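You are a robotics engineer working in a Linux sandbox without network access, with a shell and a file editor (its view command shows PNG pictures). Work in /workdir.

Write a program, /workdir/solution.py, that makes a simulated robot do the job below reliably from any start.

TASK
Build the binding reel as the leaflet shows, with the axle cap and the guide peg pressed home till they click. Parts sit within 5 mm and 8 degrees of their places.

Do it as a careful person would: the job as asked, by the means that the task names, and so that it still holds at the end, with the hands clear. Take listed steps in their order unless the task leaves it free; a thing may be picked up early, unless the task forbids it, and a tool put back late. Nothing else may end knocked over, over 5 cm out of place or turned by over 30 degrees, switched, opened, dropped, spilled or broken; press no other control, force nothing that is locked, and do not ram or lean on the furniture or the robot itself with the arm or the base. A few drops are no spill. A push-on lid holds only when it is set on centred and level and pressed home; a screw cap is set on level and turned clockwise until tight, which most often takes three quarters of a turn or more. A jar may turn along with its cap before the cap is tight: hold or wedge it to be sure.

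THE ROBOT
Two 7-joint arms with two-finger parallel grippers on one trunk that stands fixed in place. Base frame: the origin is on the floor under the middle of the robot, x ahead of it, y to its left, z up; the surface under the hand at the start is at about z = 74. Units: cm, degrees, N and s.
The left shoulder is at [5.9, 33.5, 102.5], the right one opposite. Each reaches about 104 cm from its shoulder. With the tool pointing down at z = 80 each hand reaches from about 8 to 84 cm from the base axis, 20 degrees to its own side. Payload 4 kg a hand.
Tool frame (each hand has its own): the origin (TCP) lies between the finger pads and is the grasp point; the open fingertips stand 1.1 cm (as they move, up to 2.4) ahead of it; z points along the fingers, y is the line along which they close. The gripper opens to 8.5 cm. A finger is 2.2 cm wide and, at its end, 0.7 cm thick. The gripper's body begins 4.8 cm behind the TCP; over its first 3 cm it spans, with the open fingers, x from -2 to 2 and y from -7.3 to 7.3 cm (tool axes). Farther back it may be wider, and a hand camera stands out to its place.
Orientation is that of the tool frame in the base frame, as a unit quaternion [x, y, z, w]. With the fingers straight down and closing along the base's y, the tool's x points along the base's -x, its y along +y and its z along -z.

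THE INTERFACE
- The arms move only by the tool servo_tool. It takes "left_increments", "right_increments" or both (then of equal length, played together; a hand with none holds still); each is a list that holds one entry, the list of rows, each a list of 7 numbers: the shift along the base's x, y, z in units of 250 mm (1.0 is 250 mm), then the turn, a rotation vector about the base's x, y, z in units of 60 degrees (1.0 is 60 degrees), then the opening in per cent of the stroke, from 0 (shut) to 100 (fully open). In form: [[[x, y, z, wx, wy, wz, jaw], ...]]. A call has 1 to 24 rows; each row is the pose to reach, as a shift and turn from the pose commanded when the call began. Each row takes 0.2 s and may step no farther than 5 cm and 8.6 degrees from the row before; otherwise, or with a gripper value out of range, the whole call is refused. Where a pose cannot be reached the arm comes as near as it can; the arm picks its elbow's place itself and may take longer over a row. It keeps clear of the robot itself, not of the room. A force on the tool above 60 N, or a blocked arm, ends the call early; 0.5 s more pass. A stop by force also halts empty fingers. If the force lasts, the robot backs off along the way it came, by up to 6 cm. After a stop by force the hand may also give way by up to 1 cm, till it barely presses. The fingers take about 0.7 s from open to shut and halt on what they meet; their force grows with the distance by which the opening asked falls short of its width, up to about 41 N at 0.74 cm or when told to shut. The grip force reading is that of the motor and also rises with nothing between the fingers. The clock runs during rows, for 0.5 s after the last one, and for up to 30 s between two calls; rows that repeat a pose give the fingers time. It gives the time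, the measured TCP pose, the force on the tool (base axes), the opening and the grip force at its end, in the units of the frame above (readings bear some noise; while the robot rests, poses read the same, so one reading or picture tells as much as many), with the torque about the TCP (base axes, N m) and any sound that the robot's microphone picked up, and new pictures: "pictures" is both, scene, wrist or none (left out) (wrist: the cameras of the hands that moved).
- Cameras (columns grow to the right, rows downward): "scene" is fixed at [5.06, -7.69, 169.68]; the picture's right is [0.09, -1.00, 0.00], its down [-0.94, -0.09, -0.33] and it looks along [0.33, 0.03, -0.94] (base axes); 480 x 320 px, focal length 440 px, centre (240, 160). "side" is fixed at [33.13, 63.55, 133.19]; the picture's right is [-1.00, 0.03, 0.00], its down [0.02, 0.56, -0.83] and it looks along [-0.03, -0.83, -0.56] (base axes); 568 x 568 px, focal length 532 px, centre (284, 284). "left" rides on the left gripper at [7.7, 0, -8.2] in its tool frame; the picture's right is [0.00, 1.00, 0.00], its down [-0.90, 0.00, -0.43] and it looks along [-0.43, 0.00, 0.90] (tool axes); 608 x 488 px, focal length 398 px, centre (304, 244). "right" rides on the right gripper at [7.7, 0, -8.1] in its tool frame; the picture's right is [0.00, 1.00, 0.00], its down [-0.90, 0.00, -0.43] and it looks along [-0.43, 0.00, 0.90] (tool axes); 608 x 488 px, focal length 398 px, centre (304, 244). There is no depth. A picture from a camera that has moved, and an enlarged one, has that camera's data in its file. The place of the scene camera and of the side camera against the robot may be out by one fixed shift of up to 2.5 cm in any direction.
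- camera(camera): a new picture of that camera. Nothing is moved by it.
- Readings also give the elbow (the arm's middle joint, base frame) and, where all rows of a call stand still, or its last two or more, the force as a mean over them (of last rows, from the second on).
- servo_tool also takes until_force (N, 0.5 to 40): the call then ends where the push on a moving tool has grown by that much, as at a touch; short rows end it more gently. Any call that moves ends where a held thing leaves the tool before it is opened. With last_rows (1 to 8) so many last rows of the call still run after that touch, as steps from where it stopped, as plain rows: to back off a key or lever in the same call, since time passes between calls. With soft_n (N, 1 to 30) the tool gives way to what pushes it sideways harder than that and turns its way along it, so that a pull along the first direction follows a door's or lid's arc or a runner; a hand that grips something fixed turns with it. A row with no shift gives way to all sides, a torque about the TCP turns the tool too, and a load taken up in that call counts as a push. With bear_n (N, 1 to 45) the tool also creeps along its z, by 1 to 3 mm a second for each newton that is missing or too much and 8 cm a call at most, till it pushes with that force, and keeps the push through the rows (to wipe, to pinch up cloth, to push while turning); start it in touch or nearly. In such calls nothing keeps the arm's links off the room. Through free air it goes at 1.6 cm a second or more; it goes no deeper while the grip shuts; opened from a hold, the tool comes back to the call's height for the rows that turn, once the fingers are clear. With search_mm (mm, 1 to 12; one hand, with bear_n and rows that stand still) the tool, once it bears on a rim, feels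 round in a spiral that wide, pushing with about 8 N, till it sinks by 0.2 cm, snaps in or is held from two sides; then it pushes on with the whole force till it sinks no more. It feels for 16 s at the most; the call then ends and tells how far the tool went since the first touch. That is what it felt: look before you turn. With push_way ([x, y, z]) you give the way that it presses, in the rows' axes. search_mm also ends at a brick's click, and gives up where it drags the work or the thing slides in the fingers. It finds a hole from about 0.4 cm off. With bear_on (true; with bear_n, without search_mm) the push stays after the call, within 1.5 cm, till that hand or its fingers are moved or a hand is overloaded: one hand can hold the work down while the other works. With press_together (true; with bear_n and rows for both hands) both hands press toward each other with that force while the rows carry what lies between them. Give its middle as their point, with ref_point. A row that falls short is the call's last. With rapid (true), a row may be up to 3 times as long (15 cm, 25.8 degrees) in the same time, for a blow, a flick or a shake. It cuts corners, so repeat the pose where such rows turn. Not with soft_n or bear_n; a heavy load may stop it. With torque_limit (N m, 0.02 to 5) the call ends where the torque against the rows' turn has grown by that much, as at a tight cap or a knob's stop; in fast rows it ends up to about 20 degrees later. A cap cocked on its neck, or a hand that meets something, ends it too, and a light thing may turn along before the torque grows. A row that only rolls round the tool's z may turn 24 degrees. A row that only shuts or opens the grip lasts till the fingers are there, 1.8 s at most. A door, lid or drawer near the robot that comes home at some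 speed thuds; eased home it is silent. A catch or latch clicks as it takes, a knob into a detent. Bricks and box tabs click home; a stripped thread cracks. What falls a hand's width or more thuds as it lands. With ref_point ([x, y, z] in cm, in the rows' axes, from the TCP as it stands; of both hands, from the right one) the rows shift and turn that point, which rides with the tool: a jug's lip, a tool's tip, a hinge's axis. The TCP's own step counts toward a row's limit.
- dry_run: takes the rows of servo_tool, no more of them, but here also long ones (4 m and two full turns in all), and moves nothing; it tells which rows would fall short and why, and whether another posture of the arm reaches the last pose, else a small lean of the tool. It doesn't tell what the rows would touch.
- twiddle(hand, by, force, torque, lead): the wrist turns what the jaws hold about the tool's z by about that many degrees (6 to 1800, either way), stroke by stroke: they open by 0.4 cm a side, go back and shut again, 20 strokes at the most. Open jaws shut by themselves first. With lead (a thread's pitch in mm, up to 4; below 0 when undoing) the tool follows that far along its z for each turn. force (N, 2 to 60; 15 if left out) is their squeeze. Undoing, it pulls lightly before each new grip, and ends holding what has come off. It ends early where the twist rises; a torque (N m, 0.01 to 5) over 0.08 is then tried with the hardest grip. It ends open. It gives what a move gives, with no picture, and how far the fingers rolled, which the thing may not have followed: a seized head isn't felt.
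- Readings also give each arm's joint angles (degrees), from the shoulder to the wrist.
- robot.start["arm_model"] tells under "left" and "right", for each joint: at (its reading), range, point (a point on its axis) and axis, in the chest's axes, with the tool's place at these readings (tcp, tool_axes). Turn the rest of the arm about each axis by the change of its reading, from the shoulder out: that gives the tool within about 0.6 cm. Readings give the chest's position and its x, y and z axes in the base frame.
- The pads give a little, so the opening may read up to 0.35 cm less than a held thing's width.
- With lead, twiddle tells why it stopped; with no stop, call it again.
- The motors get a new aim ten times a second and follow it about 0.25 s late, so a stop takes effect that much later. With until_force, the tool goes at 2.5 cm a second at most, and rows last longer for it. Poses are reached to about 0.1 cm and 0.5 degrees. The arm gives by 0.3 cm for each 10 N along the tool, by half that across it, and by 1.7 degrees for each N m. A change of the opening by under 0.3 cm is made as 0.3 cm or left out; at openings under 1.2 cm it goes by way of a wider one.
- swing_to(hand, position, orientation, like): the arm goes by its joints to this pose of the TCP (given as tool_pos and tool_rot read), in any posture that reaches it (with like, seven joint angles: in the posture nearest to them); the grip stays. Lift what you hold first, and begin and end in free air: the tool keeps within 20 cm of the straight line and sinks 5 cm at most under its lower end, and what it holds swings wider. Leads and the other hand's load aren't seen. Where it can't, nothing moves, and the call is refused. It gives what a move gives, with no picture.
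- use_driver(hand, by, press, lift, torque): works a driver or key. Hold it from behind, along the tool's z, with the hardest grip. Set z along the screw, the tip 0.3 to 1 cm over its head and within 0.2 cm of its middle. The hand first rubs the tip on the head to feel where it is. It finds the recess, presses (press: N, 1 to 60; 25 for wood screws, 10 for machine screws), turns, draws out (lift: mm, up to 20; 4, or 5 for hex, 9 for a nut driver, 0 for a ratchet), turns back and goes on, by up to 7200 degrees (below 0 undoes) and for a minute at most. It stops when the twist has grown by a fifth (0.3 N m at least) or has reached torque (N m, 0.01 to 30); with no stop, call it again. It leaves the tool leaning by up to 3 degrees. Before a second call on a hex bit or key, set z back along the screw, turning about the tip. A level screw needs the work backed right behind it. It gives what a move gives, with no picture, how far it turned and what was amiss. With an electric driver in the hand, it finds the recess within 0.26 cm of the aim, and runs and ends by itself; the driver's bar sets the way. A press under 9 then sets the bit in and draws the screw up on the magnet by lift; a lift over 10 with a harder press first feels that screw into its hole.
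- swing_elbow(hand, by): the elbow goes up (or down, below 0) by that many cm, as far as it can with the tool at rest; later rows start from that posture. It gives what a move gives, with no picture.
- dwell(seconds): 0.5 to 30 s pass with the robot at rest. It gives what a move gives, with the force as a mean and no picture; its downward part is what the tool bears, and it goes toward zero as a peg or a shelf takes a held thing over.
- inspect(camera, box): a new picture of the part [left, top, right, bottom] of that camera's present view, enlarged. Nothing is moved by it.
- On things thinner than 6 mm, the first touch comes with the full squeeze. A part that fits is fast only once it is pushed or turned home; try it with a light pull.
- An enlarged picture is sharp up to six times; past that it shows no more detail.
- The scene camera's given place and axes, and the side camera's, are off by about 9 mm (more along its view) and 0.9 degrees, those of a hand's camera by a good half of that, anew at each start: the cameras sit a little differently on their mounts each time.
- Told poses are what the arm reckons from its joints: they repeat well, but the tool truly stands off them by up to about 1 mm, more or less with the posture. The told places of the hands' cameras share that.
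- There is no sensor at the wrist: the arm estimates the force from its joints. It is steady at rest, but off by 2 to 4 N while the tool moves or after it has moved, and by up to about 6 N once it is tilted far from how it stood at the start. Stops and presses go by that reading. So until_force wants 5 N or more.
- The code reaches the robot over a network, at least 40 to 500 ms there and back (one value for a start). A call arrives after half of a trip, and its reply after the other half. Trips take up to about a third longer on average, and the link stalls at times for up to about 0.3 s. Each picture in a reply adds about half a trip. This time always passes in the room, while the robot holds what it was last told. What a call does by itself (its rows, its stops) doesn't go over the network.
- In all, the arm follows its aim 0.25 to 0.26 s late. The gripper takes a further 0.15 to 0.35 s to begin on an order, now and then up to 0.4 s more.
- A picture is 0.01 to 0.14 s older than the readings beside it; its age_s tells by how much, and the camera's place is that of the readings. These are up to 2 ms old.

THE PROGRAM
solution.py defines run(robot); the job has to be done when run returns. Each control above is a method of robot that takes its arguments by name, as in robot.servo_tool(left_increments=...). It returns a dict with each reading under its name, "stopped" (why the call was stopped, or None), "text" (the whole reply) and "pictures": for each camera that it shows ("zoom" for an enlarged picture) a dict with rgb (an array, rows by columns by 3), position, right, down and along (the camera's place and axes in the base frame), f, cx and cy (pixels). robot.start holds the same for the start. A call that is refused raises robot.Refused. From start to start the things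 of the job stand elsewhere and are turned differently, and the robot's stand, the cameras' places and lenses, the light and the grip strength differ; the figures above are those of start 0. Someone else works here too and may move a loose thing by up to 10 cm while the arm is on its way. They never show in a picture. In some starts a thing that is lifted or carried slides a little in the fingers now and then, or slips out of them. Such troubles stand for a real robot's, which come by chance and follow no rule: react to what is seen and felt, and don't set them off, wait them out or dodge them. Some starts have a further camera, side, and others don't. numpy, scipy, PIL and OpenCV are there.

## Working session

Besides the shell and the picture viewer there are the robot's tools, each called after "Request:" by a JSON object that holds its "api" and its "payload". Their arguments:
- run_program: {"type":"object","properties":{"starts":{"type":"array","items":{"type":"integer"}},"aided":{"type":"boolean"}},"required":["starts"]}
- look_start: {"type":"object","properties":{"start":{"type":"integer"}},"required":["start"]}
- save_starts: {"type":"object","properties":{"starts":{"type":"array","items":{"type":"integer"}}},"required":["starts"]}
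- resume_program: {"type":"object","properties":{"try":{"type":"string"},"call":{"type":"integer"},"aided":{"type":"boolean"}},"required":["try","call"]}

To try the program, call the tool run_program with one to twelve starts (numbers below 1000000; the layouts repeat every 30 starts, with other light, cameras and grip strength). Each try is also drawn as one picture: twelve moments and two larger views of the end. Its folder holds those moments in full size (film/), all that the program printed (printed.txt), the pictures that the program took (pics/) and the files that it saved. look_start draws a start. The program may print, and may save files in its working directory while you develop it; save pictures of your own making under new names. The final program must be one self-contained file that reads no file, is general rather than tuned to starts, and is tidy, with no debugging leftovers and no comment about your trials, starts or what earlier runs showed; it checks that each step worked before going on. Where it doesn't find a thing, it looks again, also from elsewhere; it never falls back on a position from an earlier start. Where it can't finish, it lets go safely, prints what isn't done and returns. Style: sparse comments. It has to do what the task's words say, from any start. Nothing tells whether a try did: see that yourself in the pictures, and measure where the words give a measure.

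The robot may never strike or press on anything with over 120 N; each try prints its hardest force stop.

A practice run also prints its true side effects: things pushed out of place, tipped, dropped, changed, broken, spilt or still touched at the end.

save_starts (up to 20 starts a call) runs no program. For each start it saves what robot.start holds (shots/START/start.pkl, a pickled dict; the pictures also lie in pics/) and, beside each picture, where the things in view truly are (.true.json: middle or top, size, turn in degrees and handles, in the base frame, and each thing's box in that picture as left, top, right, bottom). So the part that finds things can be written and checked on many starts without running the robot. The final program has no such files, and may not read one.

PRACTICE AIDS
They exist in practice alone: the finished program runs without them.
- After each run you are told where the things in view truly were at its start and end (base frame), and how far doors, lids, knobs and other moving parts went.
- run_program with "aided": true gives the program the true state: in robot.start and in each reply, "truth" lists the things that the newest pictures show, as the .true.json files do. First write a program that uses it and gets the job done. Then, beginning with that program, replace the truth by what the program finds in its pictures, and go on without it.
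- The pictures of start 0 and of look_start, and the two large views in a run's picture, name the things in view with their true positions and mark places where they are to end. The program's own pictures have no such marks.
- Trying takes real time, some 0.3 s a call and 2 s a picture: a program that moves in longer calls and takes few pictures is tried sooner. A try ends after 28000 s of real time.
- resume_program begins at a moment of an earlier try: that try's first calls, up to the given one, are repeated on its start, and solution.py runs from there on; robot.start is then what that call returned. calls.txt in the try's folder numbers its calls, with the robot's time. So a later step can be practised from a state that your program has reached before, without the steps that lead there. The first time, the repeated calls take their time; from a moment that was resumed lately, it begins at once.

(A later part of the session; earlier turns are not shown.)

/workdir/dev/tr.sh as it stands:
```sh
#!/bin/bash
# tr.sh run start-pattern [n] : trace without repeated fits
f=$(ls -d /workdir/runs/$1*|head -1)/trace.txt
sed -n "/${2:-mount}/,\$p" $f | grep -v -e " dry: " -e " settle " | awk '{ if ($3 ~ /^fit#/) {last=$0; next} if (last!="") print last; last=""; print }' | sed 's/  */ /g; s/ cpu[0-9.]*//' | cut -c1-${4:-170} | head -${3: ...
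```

Request:
{"api": "resume_program", "payload": {"try": "025_start11", "call": 642}}

```text
start 11: the program ran to its end; ended at 996 s after 18 calls; force stops 0; side effects: reel cap is still touched; picture: runs/026_start11/film.png
truly, at the start (base frame, cm): reel base middle [45.8, 1.9, 76.1], turned -90.0 degrees; reel upright middle [49.3, -16.3, 80.8], turned -90.0 degrees; reel upright middle [49.3, -21.9, 80.8], turned -90.0 degrees; crank axle middle [33.3, -17.6, 79.0], turned -89.0 degrees; reel disc middle [49.4, 25.9, 79.6], turned 3.0 degrees; reel disc middle [49.4, 21.9, 79.6], turned 2.0 degrees; coral binding roll middle [33.4, 26.9, 78.3], turned 64.0 degrees; axle cap middle [33.4, 18.9, 76.8], turned 169.0 degrees; guide peg middle [31.3, 6.9, 79.0], turned -90.0 degrees; disc holder middle [49.4, 23.9, 76.1], turned -90.0 degrees; upright holder middle [49.3, -19.1, 75.6], turned -90.0 degrees; axle rest middle [33.3, -16.1, 78.0], turned -90.0 degrees; roll rest middle [33.4, 22.9, 75.3], turned -90.0 degrees; blue project board middle [40.8, 2.9, 74.4], turned -90.0 degrees; peg holder middle [31.3, 6.9, 75.8], turned -90.0 degrees; binding reel leaflet middle [70.8, 6.0, 87.3], turned -96.0 degrees
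truly, at the end (base frame, cm): reel base middle [45.9, 1.8, 76.1], turned -90.0 degrees; reel upright middle [45.9, -0.2, 81.0], turned -90.0 degrees; reel upright middle [45.9, -5.6, 81.0], turned -90.0 degrees; crank axle middle [46.0, -1.8, 82.7], turned 178.0 degrees; reel disc middle [45.8, 4.6, 84.5], turned 3.0 degrees; reel disc middle [45.9, 0.8, 84.5], turned 6.0 degrees; coral binding roll middle [45.9, 2.7, 84.5], turned 0.0 degrees; axle cap middle [32.3, 18.6, 76.8], turned 180.0 degrees; guide peg middle [31.4, 6.9, 79.0], turned -90.0 degrees; roll rest middle [32.3, 22.6, 75.3], turned -90.0 degrees; peg holder middle [31.4, 6.9, 75.8], turned -90.0 degrees; disc holder middle [49.4, 23.8, 76.1], turned -90.0 degrees; blue project board middle [40.9, 2.8, 74.4], turned -90.0 degrees; axle rest middle [33.3, -16.2, 78.0], turned -90.0 degrees; upright holder middle [49.4, -19.2, 75.6], turned -90.0 degrees; binding reel leaflet middle [70.8, 6.0, 87.3], turned -96.0 degrees
calls 660 t 996 real 45 cpu 4 done 6
```

```bash
cd /workdir; dev/tr.sh 026 "watch cap" 40 200 | cut -d' ' -f4-
```

```text
watch cap
J servo_too [ 30 20 11 108 -24 46 -77] [ 23 20 0 107 -19 45 -83] [-1. 2. -0.] P[12.5 3.7 18.1] lean16 cam18 
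J servo_too [ 36 16 9 109 -16 42 -75] [ 30 16 0 109 -12 42 -80] [-1. 1. 0.] P[ 9.9 2.1 20.2] lean16 cam33 
J servo_too [ 43 13 7 110 -6 40 -73] [ 38 13 0 109 -3 40 -77] [-0. 1. 0.] P[ 7.6 0.5 22.2] lean18 cam49 
J servo_too [ 49 10 5 112 5 37 -72] [ 46 10 0 111 8 37 -75] [-0. 0. 0.] P[ 5.3 -1.1 24.2] lean22 cam64 
J servo_too [ -9 29 -85 111 58 56 -108] [ 52 7 0 112 16 36 -71] [16. -8. -5.] P[ 3.1 -2.6 26.3] lean27 cam79 
J swing_elb [ -9 29 -85 111 58 56 -108] [ 52 7 0 112 16 36 -71] [16. -8. -5.] P[ 3.1 -2.6 26.3] lean27 cam79 t: 992.2|left_tool_pos: [32.33, 19.3, 78.7]|left_tool_rot: [0.703, 0.699, -0.094
J servo_too [ -4 48 -104 111 75 81 -117] [ 54 7 0 112 19 36 -70] [ 28. -7. -13.] P[ 2.1 -3.3 26.9] lean29 cam84 
J swing_elb [ -4 48 -104 111 75 81 -117] [ 54 7 0 112 19 35 -70] [ 28. -7. -13.] P[ 2.1 -3.2 26.9] lean29 cam84 t: 995.9|left_tool_pos: [32.34, 19.3, 78.7]|left_tool_rot: [0.703, 0.699, -0.
```

```bash
cd /workdir; ls; wc -l src/*.py dev/*.py; cat src/a_geom.py
```

```text
dev
pics
runs
shots
solution.py
src
start0
   219 src/a_geom.py
   384 src/b_vision.py
   218 src/c_arm.py
   246 src/d_bench.py
   242 src/e_grip.py
   393 src/f_job.py
     4 dev/build.py
    43 dev/dims.py
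     6 dev/fm.py
  1702 dev/lib.py
    76 dev/mock.py
    18 dev/mont.py
    20 dev/ortho.py
    60 dev/probe.py
   139 dev/probe_full.py
    14 dev/st.py
     3 dev/stub.py
    21 dev/tagm.py
    46 dev/vt.py
   166 dev/wrap.py
  4020 total
"""Build the binding reel. Units are cm and degrees; poses are 4 x 4 matrices."""
from collections import namedtuple
from functools import lru_cache
from itertools import product

import cv2
import numpy as np
from numpy.linalg import inv, norm
from scipy.spatial import ConvexHull
from scipy.spatial.transform import Rotation

X, Y, Z = np.eye(3)
RNG = np.random.default_rng(0)


# ---------------------------------------------------------------- geometry

def pose(at=(0, 0, 0), turn=(0, 0, 0)):
    T = np.eye(4)
    T[:3, :3] = Rotation.from_rotvec(turn, degrees=True).as_matrix()
    T[:3, 3] = at
    return T


def spin(axis, angle):
    return pose(turn=axis * angle)


def put(T, points):
    return np.asarray(points, float) @ np.swapaxes(T[..., :3, :3], -1, -2) + (
        T[:3, 3] if T.ndim == 2 else T[:, None, :3, 3])


def turn_of(T):
    return Rotation.from_matrix(T[:3, :3]).as_rotvec(degrees=True)


def unit(v):
    return v / (norm(v, axis=-1, keepdims=True) + 1e-12)


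def angle(a, b):
    return np.degrees(np.arccos(np.clip(unit(a) @ unit(b), -1, 1)))


def turn_onto(a, b):
    return unit(np.cross(a, b)) * angle(a, b)


def yaw_of(T):
    return np.degrees(np.arctan2(T[1, 0], T[0, 0]))


def roll_of(T):
    return np.degrees(np.arctan2(T[2, 1], T[1, 1]))


def box(sx, sy, sz, x=0, y=0, z=0):
    """Corners of a box that stands on (x, y, z)."""
    return np.array([[x + i * sx / 2, y + j * sy / 2, z + k * sz]
                     for i in (-1, 1) for j in (-1, 1) for k in (0, 1)])


def ring(x, r, z=0, n=32):
    """Circle round the x axis."""
    a = (np.arange(n) + .5) * 2 * np.pi / n
    r = r * (1 + (np.pi / n) ** 2 / 3)
    return np.c_[np.full(n, x), r * np.cos(a), z + r * np.sin(a)]


def lathe(*profile, z=0, n=32):
    return np.vstack([ring(x, r, z, n) for x, r in profile])


def oblong(x, z, sx, sy):
    return box(sx, sy, 0, x, 0, z)[[0, 2, 6, 4]]


class Shape:
    """Convex solids (points, colour) and outlines on their faces (loop, normal, colour)."""

    def __init__(self, solids, marks=(), pitch=.25, grain=.6):
        self.planes, self.balls, lines, skin, tints = [], [], [], [], []
        for points, colour in solids:
            hull = ConvexHull(points)
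            normals = hull.equations[:, :3]
            self.planes.append(np.unique(hull.equations.round(5), axis=0))
            middle = (points.min(0) + points.max(0)) / 2
            self.balls.append((middle, norm(points - middle, axis=1).max()))
            for i, (corners, others) in enumerate(zip(hull.simplices, hull.neighbors)):
                for k, j in enumerate(others):
                    if j > i and normals[i] @ normals[j] < .9999:
                        a, b = points[np.delete(corners, k)]
                        lines.append((a, b, normals[i], normals[j], normals[i] + normals[j], colour))
            faces = points[hull.simplices]
            area = norm(np.cross(faces[:, 1] - faces[:, 0], faces[:, 2] - faces[:, 0]), axis=1)
            count = 20 * int(hull.area / grain ** 2 + 4)
            chosen = faces[RNG.choice(len(faces), count, p=area / area.sum())]
            cloud = np.vstack([points[hull.vertices], np.einsum('nk,nkd->nd', RNG.dirichlet([.6] * 3, count), chosen)])
            cloud = cloud[np.unique((cloud / grain).round(), axis=0, return_index=True)[1]]
            skin.append(cloud)
            tints += [colour] * len(cloud)
        for loop, normal, colour in marks:
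            for a, b in zip(loop, np.roll(loop, 1, 0)):
                lines.append((a, b, normal, normal, loop.mean(0) - (a + b) / 2, colour))
        rows = []
        for a, b, n1, n2, out, colour in lines:
            length = norm(b - a)
            count = int(length / pitch + .999)
            sharp = n1 is n2 or n1 @ n2 < .8
            rows += [[*(a + (b - a) * (k + .5) / count), *(b - a) / length, *n1, *n2, *unit(out),
                      sharp, colour, length / count] for k in range(count)]
        self.edges = np.array(rows)
        self.skin, self.tints = np.vstack(skin), np.array(tints)
        self.solids, self.hulls = solids, [points for points, _ in solids]
        self.corners = np.vstack(self.hulls)
        self.middle = (self.corners.min(0) + self.corners.max(0)) / 2
        self.radius = norm(self.corners - self.middle, axis=1).max()

    def hides(self, points, eye, grow):
        """Which points this shape hides from the eye, all in its own frame."""
        hidden = np.zeros(len(points), bool)
        ray = eye - points
        length = norm(ray, axis=1)
        ray = ray / length[:, None]
        for planes, (middle, radius) in zip(self.planes, self.balls):
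            along = np.clip(((middle - points) * ray).sum(1), 0, length)
            near = np.flatnonzero(norm(points + ray * along[:, None] - middle, axis=1) < radius + grow)
            if len(near):
                height = points[near] @ planes[:, :3].T + planes[:, 3] - grow
                rate = ray[near] @ planes[:, :3].T
                t = -height / np.where(abs(rate) < 1e-9, 1e-9, rate)
                enter = np.where(rate < 0, t, 0).max(1)
                leave = np.where(rate >= 0, t, np.inf).min(1)
                hidden[near] |= np.maximum(enter, 0) < np.minimum(leave, length[near])
        return hidden

    def gap(self, points, limit):
        """Least distance from the points to this shape, up to a limit."""
        least = limit
        for planes, (middle, radius) in zip(self.planes, self.balls):
            near = points[norm(points - middle, axis=1) < radius + least]
            if len(near):
                least = min(least, (near @ planes[:, :3].T + planes[:, 3]).max(1).min())
        return least


class Body:
    """A shape whose pose is given in the frame of its parent: a body, a hand's name or None."""

    def __init__(self, name, shape, parent, local):
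        self.name, self.shape, self.parent, self.local = name, shape, parent, local

    def world(self, tools=None):
        if isinstance(self.parent, Body):
            return self.parent.world(tools) @ self.local
        return tools[self.parent] @ self.local if self.parent else self.local

    def rest_on(self, parent, world):
        self.parent, self.local = parent, inv(parent.world()) @ world

    def chain(self):
        return [self] + (self.parent.chain() if isinstance(self.parent, Body) else [])


# ---------------------------------------------------------------- the kit

BLUE, BROWN, WOOD, TEAL, CORAL, RED, STEEL, BLACK = range(8)
STAND_UP = spin(Y, 90)
SLOTS = (2, 7.5)
PEG_HOLE = (-4.5, -5.8, 2.6)
BORE_HEIGHT = 9.2
AXLE_HEIGHT = .6 + BORE_HEIGHT
SHAFT = 12.8


def upright_points():
    a = np.radians(np.linspace(0, 90, 7))
    side = np.vstack([[2.5, 0], np.c_[.9 + 1.6 * np.cos(a), 9.6 + 1.6 * np.sin(a)]])
    return np.array([[x, s * y, z] for x in (-.585, .585) for s in (-1, 1) for y, z in side])


def drum(half, r, bevel, n):
    return lathe((-half, r - bevel), (bevel - half, r), (half - bevel, r), (half, r - bevel), n=n)


def bores(x, r, colour, z=0):
    return [(ring(s * x, r, z, 20), s * X, colour) for s in (-1, 1)]


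# Round parts lie along x; the axle's and the peg's origin is the tip, the cap opens toward +x.
SHAPES = {
    'board': Shape([(box(62, 31, .8, z=-.8), BLUE)], pitch=1, grain=2.5),
    'base': Shape([(box(20, 15, 2.6), BROWN)],
                  [(oblong(x, 2.6, 1.28, 5.07), Z, BROWN) for x in SLOTS]
                  + [(put(pose(PEG_HOLE) @ STAND_UP, ring(0, .41, n=20)), Z, BROWN)], grain=1),
    'upright holder': Shape([(box(11, 7, 1.6), WOOD)], [(oblong(x, 1.6, 1.35, 5.15), Z, WOOD) for x in (-2.8, 2.8)]),
    'axle rest': Shape([(box(11.5, 5, .8), WOOD)] + [(box(1, 2.8, 5.6, x, 0, .8), WOOD) for x in (-4.85, 4.85)]),
    'disc holder': Shape([(box(7.5, 9, 2.6), WOOD)]),
    'roll rest': Shape([(box(15, 5, .8), WOOD)] + [(box(2.8, .62, .3, x, side * y, .8), WOOD)
                                                   for x, y in ((-4, 1.95), (4, 1.23)) for side in (-1, 1)]),
    'peg holder': Shape([(box(4, 4, 2), WOOD)]),
    'leaflet': Shape([(np.array([[x, y, z] for x in (-36, 36) for y, z in ((18, 0), (26, 26), (42, 0))]), BLACK)],
                     pitch=9, grain=9),
    'table': Shape([(box(200, 200, 5, z=-5.8), WOOD)], pitch=99, grain=99),
    'upright': Shape([(upright_points(), WOOD)], bores(.585, .56, WOOD, BORE_HEIGHT)),
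    'axle': Shape([(lathe((0, .32), (.24, .5), (SHAFT, .5)), STEEL),
                   (np.vstack([lathe((SHAFT, r), (13.55, r), z=z) for r, z in ((1.05, 0), (.84, -4))]), STEEL),
                   (lathe((13.55, .59), (15.9, .8), (16.55, .7), (16.8, .45), z=-4, n=20), RED)], grain=.4),
    'disc': Shape([(drum(.32, 4.45, .07, 64), TEAL)], bores(.32, .6, TEAL)),
    'roll': Shape([(drum(1.6, 2.75, .1, 48), CORAL)], bores(1.6, .83, CORAL)),
    'cap': Shape([(lathe((-1, .98), (-.94, 1.12), (-.8, 1.18), (.92, 1.18), (1, 1.1)), RED)],
                 bores(1, .5, RED)[1:], grain=.4),
    'peg': Shape([(lathe((0, .28), (-.17, .4), (-1.4, .4), n=24), WOOD),
                  (lathe((-1.4, .8), (-1.8, .8), (-2.35, .58), n=24), WOOD),
                  (lathe((-1.8, .65), (-6.2, .65), n=24), WOOD),
                  (lathe((-5.6, .58), (-6.05, .86), (-6.4, .9), (-6.8, .83), (-7.1, .62), (-7.2, .35), n=24), WOOD)],
                 grain=.4),
}
```

```bash
cd /workdir; cat src/c_arm.py src/d_bench.py
```

```text
# ---------------------------------------------------------------- the arms

HANDS = ('left', 'right')
OTHER = {'left': 'right', 'right': 'left'}
SIDE = {'left': -1, 'right': 1}


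class Trouble(Exception):
    """A step has gone wrong."""


def moved(T, by):
    T = T.copy()
    T[:3, 3] += by
    return T


def apart(A, B):
    return norm(A[:3, 3] - B[:3, 3]), norm(turn_of(A @ inv(B)))


def between(A, B, share):
    return moved(pose(turn=turn_of(B @ inv(A)) * share) @ moved(A, -A[:3, 3]), (A + (B - A) * share)[:3, 3])


def likewise(T, A, B):
    """T shifted and turned as much as B is from A."""
    return moved(pose(turn=turn_of(B @ inv(A))) @ moved(T, -T[:3, 3]), (T + B - A)[:3, 3])


def line(A, B, step, turn=7, pivot=(0, 0, 0)):
    """Poses after A up to B, on which the pivot (a point of the tool) goes straight."""
    a, b, swing = put(A, pivot), put(B, pivot), turn_of(B @ inv(A))
    length = norm(b - a) + np.radians(norm(swing)) * norm(pivot)
    count = int(max(length / step, norm(swing) / turn)) + 1
    turned = [(t, pose(turn=swing * t) @ A) for t in np.arange(1, count + 1) / count]
    return [moved(T, a + t * (b - a) - put(T, pivot)) for t, T in turned]


def downward(azimuth, lean):
    """A tool leaning toward the azimuth, with its camera on that side."""
    return spin(Z, azimuth) @ spin(Y, lean) @ spin(X, 180)


def aimed(point, azimuth, lean, distance, roll=0):
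    """The tool pose whose camera sees the point from that direction, clear of its own fingers."""
    sight = moved(downward(azimuth, lean), point) @ pose(-Z * distance, Z * roll)
    return sight @ spin(Y, 15.5) @ pose(-CAMERA[:3, 3])


def hand_at(T, opening, margin=0):
    return [(fingers(round(opening, 1)), T, margin), (WRIST, T, margin)]


def clearance(mine, others, limit=2):
    """The least gap between two lists of (shape, pose, margin), up to a limit."""
    for shape, A, _ in mine:
        for other, B, margin in others:
            rel = inv(B) @ A
            if norm(put(rel, shape.middle) - other.middle) < shape.radius + other.radius + limit + margin:
                gap = other.gap(put(rel, shape.skin), limit + margin)
                limit = shape.gap(put(inv(rel), other.skin), gap) - margin
                if limit < -.3:
                    return limit
    return limit


class Arms:
    """Moves the hands, takes pictures and keeps the latest readings."""

    def __init__(self, robot):
        self.robot, self.clicked, self.held, self.wall = robot, False, None, -np.inf
        self.lenses, self.limbs = {hand: Lens() for hand in HANDS}, {}
        self.read(robot.start)
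        self.jaws = dict(self.openings)
        for hand in HANDS:
            model = robot.start['arm_model'][hand]
            points = np.array([model['point'][k] for k in (1, 3, 5)] + [model['tcp']])
            self.limbs[hand] = points[0] + robot.start['chest position'], norm(np.diff(points, axis=0), axis=1)

    def read(self, reply):
        self.openings, self.forces, self.joints, self.elbows, places, turns = (
            {hand: np.array(reply[f'{hand}_{key}'])[()] for hand in HANDS}
            for key in ('opening', 'wrist_force', 'joint angles', 'elbow', 'tool_pos', 'tool_rot'))
        self.tools = {h: pose(places[h], Rotation.from_quat(turns[h]).as_rotvec(degrees=True)) for h in HANDS}
        self.stopped = reply['stopped'] or ''
        self.clicked |= any(word in str(reply.get('heard')) for word in ('snap', 'click'))

    def call(self, name, **arguments):
        try:
            self.read(getattr(self.robot, name)(**arguments))
        except self.robot.Refused as refusal:
            raise Trouble(f'{name} was refused: {refusal}')
        if self.held and ('left the tool' in self.stopped or self.emptied()):
            raise Trouble(f'the {self.held.part.name} slipped from the fingers')

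    def holds(self, hand):
        return bool(self.held) and self.held.hand == hand

    def emptied(self):
        return self.openings[self.held.hand] < max(self.held.grip.width - .8, .2)

    def rows(self, paths):
        rows = {}
        for hand, path in paths.items():
            now, jaw = self.tools[hand], np.clip(self.jaws[hand] / 8.5 * 100, 0, 100)
            rows[f'{hand}_increments'] = [[np.r_[(T - now)[:3, 3] / 25, turn_of(T @ inv(now)) / 60, jaw].tolist()
                                           for T in path]]
        return rows

    def servo(self, paths, **options):
        self.call('servo_tool', **self.rows(paths), **options)

    def reaches(self, hand, path):
        try:
            return 'would fall short' not in self.robot.dry_run(**self.rows({hand: path[::-len(path) // 12][::-1]}))['text']
        except self.robot.Refused:
            return True

    def follow(self, hand, path, **options):
        """Follows a path; gives False if it ended at a touch that was asked for."""
        count = 20 if options else 12
        for first in range(0, len(path), count):
            part = path[first:first + count]
            self.servo({hand: part}, **options)
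            if options and self.stopped:
                return False
            distance, turn = apart(self.tools[hand], part[-1])
            if self.stopped or distance > .8 or turn > 3:
                raise Trouble(f'the {hand} hand fell short of its way. {self.stopped}')
            if self.elbows[hand][1] < min(self.wall + 6, self.posture(hand, part[-1])[1][1] - 4) and not options:
                self.call('swing_elbow', hand=hand, by=8)
        return True

    def move(self, hand, goal, step=2, **options):
        return self.follow(hand, line(self.tools[hand], goal, step), **options)

    def shift(self, hand, by, step=2, **options):
        return self.move(hand, moved(self.tools[hand], by), step, **options)

    def settle(self, hand, goal, point, way, within):
        """Moves till a point of the tool is right in line with its place, in spite of the joints' friction."""
        self.follow(hand, line(self.tools[hand], goal, 1, 4, point))
        for attempt in range(12):
            now = self.tools[hand]
            miss = put(goal, point) - put(now, point)
            if apart(now, goal)[1] > .5 and attempt < 4:
                self.move(hand, goal)
            elif norm(np.cross(miss, way)) > within * (1 + attempt / 12) or abs(miss @ way) > .1:
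                self.shift(hand, miss * .7)
            else:
                break

    def set_jaw(self, hand, opening):
        if abs(self.jaws[hand] - opening) > .05:
            self.jaws[hand] = opening
            self.servo({hand: [self.tools[hand]]})

    def posture(self, hand, T):
        """Joint angles, elbow and wrist, with the elbow at its highest."""
        shoulder, (upper, fore, palm) = self.limbs[hand]
        wrist = T[:3, 3] - palm * T[:3, 2]
        reach = wrist - shoulder
        span = norm(reach)
        azimuth = np.arctan2(reach[1], reach[0])
        bend, inner, slope = np.arccos(np.clip([(span ** 2 - upper ** 2 - fore ** 2) / (2 * upper * fore),
                                                (span ** 2 + upper ** 2 - fore ** 2) / (2 * upper * span),
                                                reach[2] / span], -1, 1))
        lift, out = slope - inner, np.array([np.cos(azimuth), np.sin(azimuth), 0])
        c, s = np.cos(lift + bend), np.sin(lift + bend)
        M = np.array([c * out - s * Z, [-out[1], out[0], 0], s * out + c * Z]) @ T[:3, :3]
        side = SIDE[hand]
        joints = np.degrees([side * azimuth, lift, 0, bend, -side * np.arctan2(M[1, 2], M[0, 2]),
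                             np.arccos(np.clip(M[2, 2], -1, 1)), -side * np.arctan2(-M[2, 1], M[2, 0])])
        return joints, shoulder + upper * (np.sin(lift) * out + np.cos(lift) * Z), wrist

    def tool_at(self, hand, joints):
        shoulder, (upper, fore, palm) = self.limbs[hand]
        side = SIDE[hand]
        return (pose(shoulder, Z * side * joints[0]) @ spin(Y, joints[1]) @ spin(Z, -side * joints[2])
                @ pose(Z * upper, Y * joints[3]) @ pose(Z * fore, Z * -side * joints[4]) @ spin(Y, joints[5])
                @ pose(Z * palm, Z * (180 - side * joints[6])))

    def strain(self, hand, T, leeway=0):
        """How awkward a pose is; infinite near the joints' ends, the trunk or the wall at the right."""
        joints, elbow, wrist = self.posture(hand, T)
        lean = angle(T[:3, 2], -Z)
        trunk = min(norm(wrist[:2]), norm(put(T, CAMERA[:3, 3])[:2]) + 2) - 22
        wall = min(elbow[1] - min(self.wall, -34), wrist[1] - self.wall - 2)
        spare = min(joints[3] - 22, 2 * (141 - joints[3]), joints[5] - 15, 108 - joints[5], 125 - abs(joints[4]),
                    160 - abs(joints[6]), 78 - lean)
        if spare < -2 * leeway or min(trunk, wall) < -leeway / 2:
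            return np.inf
        return (np.maximum([lean / 50, (abs(joints[6]) - 90) / 50, 1 - wall / 8, 1 - trunk / 5, 1 - spare / 20], 0) ** 2).sum()

    def look(self, hand, point=None, size=0):
        """A picture from a hand, enlarged to `size` cm round the point."""
        camera, lens = self.tools[hand] @ CAMERA, self.lenses[hand]
        spot = put(inv(camera @ lens.local), point) if size else -Z
        zoom = min(spot[2] * .6 / size, 5) if size else 0
        if zoom < 1.25:
            reply = self.robot.camera(camera=hand)
        else:
            whole = self.robot.start['pictures'][hand]
            centre = np.array([whole['cx'], whole['cy']])
            half = centre / zoom
            middle = np.clip(centre + whole['f'] * spot[:2] / spot[2], half, 2 * centre - half)
            reply = self.robot.inspect(camera=hand, box=np.r_[middle - half, middle + half].astype(int).tolist())
        return View(next(iter(reply['pictures'].values())), lens, hand, self.tools, self.openings)

    def imagine(self, hand, tools, openings):
        """The view that a hand would have with the tools at these poses."""
        camera = tools[hand] @ CAMERA
        picture = dict(self.robot.start['pictures'][hand], position=camera[:3, 3],
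                       right=camera[:3, 0], down=camera[:3, 1], along=camera[:3, 2])
        return View(picture, self.lenses[hand], hand, tools, openings)


# ---------------------------------------------------------------- the bench

TABLE = 74
HIGH = TABLE + 30
GOOD = .6
LEVEL = np.array([1, 1, 0, 0, 0, 4])

# How the kit is packed: each holder's place on the board and the parts in it.
PACKING = {
    'upright holder': ((22, 8.5, 0), [('upright', pose((x, 0, .4))) for x in (-2.8, 2.8)]),
    'axle rest': ((19, -7.5, 0), [('axle', pose((-6.85, 0, 6.14)))]),
    'disc holder': ((-21, 8.5, 0), [('disc', pose((x, 0, 4.87))) for x in (2, -2)]),
    'roll rest': ((-20, -7.5, 0), [('roll', pose((-4, 0, 3.55))), ('cap', pose((4, 0, 1.97)))]),
    'peg holder': ((-4, -9.5, 0), [('peg', pose((0, 0, .6)) @ STAND_UP)]),
}
WORK_PLACE = pose((1, 5, 0))

# How far a part may shift and turn where it sits.
PLAY = {'upright': (.03, .02, .06, .2, 1, .4), 'axle': (.25, .03, .03, 4, .4, .4), 'disc': (.2, .03, .05, 0, 2, 2),
        'roll': (.2, .05, .1, 0, 1.5, 1.5), 'cap': (.2, .03, .03, 0, 1.5, 1.5), 'peg': (.2, .02, .02, 0, 1, 1)}


class Bench(Arms):
    """Knows what stands on the table, and finds safe ways and good views among it."""

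    def __init__(self, robot):
        super().__init__(robot)
        self.board = Body('board', SHAPES['board'], None, pose((47, 0, TABLE + .8), Z * -90))
        self.base = Body('base', SHAPES['base'], self.board, WORK_PLACE)
        self.things, self.room, self.packed = [], [], {}

    def on(self, stand):
        return [body for body in self.things if body.parent is stand]

    def middle(self, body):
        return put(body.world(self.tools), body.shape.middle)

    def obstacles(self, without=()):
        without = [*without, self.held and self.held.part]
        return [(b.shape, b.world(), 0) for b in self.things + self.room if b not in without]

    def loaded(self, hand, T, margin=0):
        """The hand at a pose, with what it holds."""
        shapes = hand_at(T, self.openings[hand], margin)
        if self.holds(hand):
            shapes.append((self.held.part.shape, self.held.part.world({hand: T}), margin))
        return shapes

    def arm_gap(self, hand, T, other_T):
        """The gap between the two forearms, which must not cross."""
        a, b = (np.linspace(*self.posture(h, tool)[1:], 8) for h, tool in ((hand, T), (OTHER[hand], other_T)))
        return min(norm(a[:, None] - b, axis=2).min() - 15, SIDE[hand] * (b - a)[-1, 1] - 5)

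    def ways(self, hand, goal):
        """Ways to the goal, low ones first, each as its poses up, across and down."""
        start = self.tools[hand]
        load = self.held.part if self.holds(hand) else None
        pivot = put(load.world({hand: np.eye(4)}), load.shape.middle) if load else np.zeros(3)
        a, b = put(start, pivot)[2], put(goal, pivot)[2]
        step = 2 if load else 3.5
        for rise in (0, 1.5, 3, 4.5, 6, 8, 10, 12, 15, 18, 22, 27):
            level = min(a, b) + rise
            A, B = moved(start, Z * max(level - a, 0)), moved(goal, Z * max(level - b, 0))
            up = line(start, A, step) if level > a + .1 else []
            down = line(B, goal, step) if level > b + .1 else []
            yield up, line(A, B, step, 6, pivot), down
            if apart(A, B)[1] > 20:
                turns = [self.tool_at(hand, q) for q in np.linspace(*(self.posture(hand, T)[0] for T in (A, B)), 6)]
                places = np.linspace(put(A, pivot), put(B, pivot), 6)
                corners = [moved(T, place - put(T, pivot)) for T, place in zip(turns, places)]
                yield up, [T for ends in zip(corners, corners[1:]) for T in line(*ends, step, 6, pivot)], down

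    def route(self, hand, goal, mind_other=True):
        """A free way to the goal, as its poses up and onward."""
        other = OTHER[hand]
        things = self.obstacles() + (self.loaded(other, self.tools[other], 1.5) if mind_other else [])
        for up, across, down in self.ways(hand, goal):
            path = up + across + down
            joints = np.array([self.posture(hand, T)[0] for T in [self.tools[hand]] + path])
            if (abs(np.diff(joints, axis=0)).max() < 35 and max(self.strain(hand, T, 3) for T in path) < np.inf
                    and not (mind_other and min(self.arm_gap(hand, T, self.tools[other]) for T in path) < -1)
                    and all(clearance(self.loaded(hand, T), things, 1) > .9 for T in across)
                    and all(clearance(self.loaded(hand, T), things, .3) > .2 for T in down)
                    and all(clearance(hand_at(T, self.openings[hand]), things, .1) > 0 for T in up)
                    and (not mind_other or self.reaches(hand, path))):
                return up, across + down

    def travel(self, hand, goal, once_up=None):
        """Goes to a pose; where the way is barred, an empty hand first makes room or starts afresh."""
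        legs = self.route(hand, goal)
        for mover in (OTHER[hand], hand)[::1 if legs or self.route(hand, goal, False) else -1]:
            if not legs and not self.holds(mover):
                self.park(mover)
                legs = self.route(hand, goal)
        if not legs:
            raise Trouble(f'the {hand} hand has no free way')
        up, onward = legs
        if once_up:
            self.follow(hand, up)
            once_up()
        self.follow(hand, onward if once_up else up + onward)

    def swing(self, hand, goal):
        self.call('swing_to', hand=hand, position=goal[:3, 3].tolist(), like=self.posture(hand, goal)[0].tolist(),
                  orientation=Rotation.from_matrix(goal[:3, :3]).as_quat().tolist())
        if self.stopped:
            raise Trouble(self.stopped)

    def park(self, hand):
        ahead, aside = self.board.local[:2, 3]
        rest = moved(downward(0, 0), (np.clip(ahead - 5, 36, 45), aside - SIDE[hand] * 30, HIGH))
        legs = self.route(hand, rest)
        if legs:
            return self.follow(hand, sum(legs, []))
        self.shift(hand, Z * max(HIGH - 3 - self.tools[hand][2, 3], 0))
        self.swing(hand, rest)

    def vantage(self, hand, point, distance, merit, visits=()):
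        """Takes a free hand to the view of most merit that is clear of the other hand's coming poses."""
        other = OTHER[hand]
        visits = [self.tools[other], *visits]
        blocks = [item for T in visits for item in self.loaded(other, T, 3)] + self.obstacles()
        options = [(self.strain(hand, self.tools[hand], 3) - 2, self.tools[hand])]
        for azimuth, lean, farther in product(range(0, 360, 20), (18, 36, 50, 62), (0, 9)):
            poses = [aimed(point, azimuth, lean, distance + farther, roll) for roll in range(0, 360, 60)]
            options.append(min(((self.strain(hand, T), T) for T in poses), key=lambda option: option[0]))
        options = [(merit(T) - .12 * strain, T) for strain, T in options if strain < 4
                   and min(self.arm_gap(hand, T, visit) for visit in visits) > 0
                   and clearance(self.loaded(hand, T), blocks, 1.6) > 1.5]
        for _, T in sorted(options, key=lambda option: -option[0])[:12]:
            legs = ([], []) if T is self.tools[hand] else self.route(hand, T)
            if legs:
                return self.follow(hand, sum(legs, []))
        raise Trouble(f'the {hand} hand finds no view')

    def regard(self, hand, points, distance, unlike=()):
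        """A picture that shows most of the points, from a direction unlike those of other views."""
        centre = points.mean(0)

        def merit(T):
            view = self.imagine(hand, {**self.tools, hand: T}, self.openings)
            sight = view.world()[:3, 3] - centre
            novelty = min([angle(sight, v.world()[:3, 3] - centre) for v in unlike] + [55]) / 55
            return (3 * view.shows(points, self.things).mean() + novelty - abs(norm(sight) - distance) / 30
                    - .3 * SIDE[hand] * sight[1] / distance)

        self.set_jaw(hand, 0)
        self.vantage(hand, centre, distance, merit)
        return self.look(hand, centre, norm(points - centre, axis=1).max() + 2)

    def overlook(self, points, distance, unlike=()):
        """Two pictures of the points, from both hands if they are free."""
        views = []
        for hand in HANDS:
            views.append(self.regard(OTHER[hand] if self.holds(hand) else hand, points, distance, [*unlike, *views]))
        return views

    def find_board(self, views):
        hunt = Hunt(views, self.board.shape, [])
        rim = np.vstack([np.linspace(a, b, 14) for a, b in ((X + Y, X - Y), (-X + Y, -X - Y), (X + Y, Y - X), (X - Y, -X - Y))])
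        inside, outside = (np.vstack([rim * (np.array([31, 15.5, 0]) + s * d) for d in (.7, 2.5)]) for s in (-1, 1))

        def score(poses):
            return (hunt.votes(put(poses, inside), 0) - hunt.votes(put(poses, outside), 0)).mean(1) / 2

        merit, self.board.local = hunt.on_level(self.board.local, 25, 20, 3, score)[0]
        return merit > .25

    def survey(self):
        """Finds the board and the kit on it, and learns how the hand cameras sit."""
        for hand in HANDS:
            now = self.tools[hand][:3, 3]
            self.jaws[hand] = 0
            self.shift(hand, (min(44 - now[0], 0), 0, max(HIGH + 5 - now[2], 0)), 3.5)
        for ahead, distance in ((53, 50), (60, 52), (46, 50)):
            for hand in sorted(HANDS, key=lambda h: abs(self.tools[h][1, 3])):
                self.swing(hand, aimed((ahead, -SIDE[hand] * 19, TABLE), 0, 0, distance))
            views = [self.look(hand) for hand in HANDS]
            if self.find_board(views):
                break
        else:
            raise Trouble('the board is not to be seen')
        for view in views:
            seen = view.chroma(view.smooth(1.2))[view.mask([(self.board.shape, self.board.local)])]
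            blue = seen[(abs(seen - COLOURS[BLUE, :2]) < .13).all(1)]
            if len(blue) > 500:
                view.lens.cast = np.median(blue, axis=0) - COLOURS[BLUE, :2]
        self.find_board(views)
        self.things = [self.board, self.base]
        self.room = [Body(name, SHAPES[name], self.board, np.eye(4)) for name in ('table', 'leaflet')]
        self.wall = self.board.local[1, 3] - 44
        for name, (place, parts) in PACKING.items():
            holder = Body(name, SHAPES[name], self.board, pose(place))
            self.things += [holder] + [Body(kind, SHAPES[kind], holder, local) for kind, local in parts]
        self.packed = {body: (body.parent, body.local) for body in self.things}
        mounts = {lens: .5 for lens in self.lenses.values()}
        Fit(views, self.things, {self.board: (.7, .7, .1, 0, 0, 1), **mounts}, self.things[2:]).run((.25, .12))
        for stand in self.on(self.board):
            if stand is self.base or not self.refit(stand, views, .4):
                self.hunt_stand(stand, views)
        for hand in HANDS:
            for azimuth, lean, distance in ((0, 15, 36), (80, 30, 32), (-80, 15, 28)):
                spot = put(self.board.local, (SIDE[hand] * 11, -1, 0))
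                self.travel(hand, aimed(spot, SIDE[hand] * -azimuth, lean, distance))
                views.append(self.look(hand))
            self.park(hand)
        stands = {stand: LEVEL * (.6 if stand is self.base else .25) for stand in self.on(self.board)}
        Fit(views, self.things, {**mounts, self.board: (.3, .3, .2, 0, 0, .5), **stands}, self.things).run((.2, .1))
        self.face_base(views)
        Fit(views, self.things, {**mounts, self.board: (.2, .2, .2, 0, 0, .3), **stands}, self.things).run((.05,))

    def face_base(self, views):
        """Tells the base's two ends apart by its slots."""
        fits, local = [], self.base.local
        for turn in (0, 180):
            self.base.local = local @ spin(Z, turn)
            fits.append(Fit(views, self.things, {self.base: LEVEL * .3}).run())
        max(fits, key=lambda fit: fit.score).apply()

    def refit(self, stand, views, slack=.25):
        """Fits a thing that stands on the board, with its parts; tells whether it was there."""
        local, parts = stand.local, self.on(stand)
        fit = best_fit(views, self.things, {stand: LEVEL * slack}, parts)
        there = np.average(list(fit.quality.values()), weights=np.array(list(fit.extent.values())) + 1e-6) > GOOD
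        stand.local = stand.local if there else local
        return there

    def hunt_stand(self, stand, views):
        """Looks for a holder or the base round the place where it was thought to be."""
        group = [stand] + self.on(stand)
        whole = Shape([(put(inv(stand.world()) @ b.world(), points), colour)
                       for b in group for points, colour in b.shape.solids], pitch=99)
        known = [b for b in self.things[1:] if b not in group]
        local, fits = stand.local, []
        for _, T in Hunt(views, whole, known, self.board).on_level(stand.world(), 14, 180, 3):
            stand.rest_on(self.board, T)
            fits.append(Fit(views, self.things, {stand: LEVEL * .6}, group).run((.2, .1)))
        max(fits, key=lambda fit: fit.score).apply()
        if stand is self.base:
            self.face_base(views)
        if self.refit(stand, views):
            return True
        stand.local = local
        return False
```

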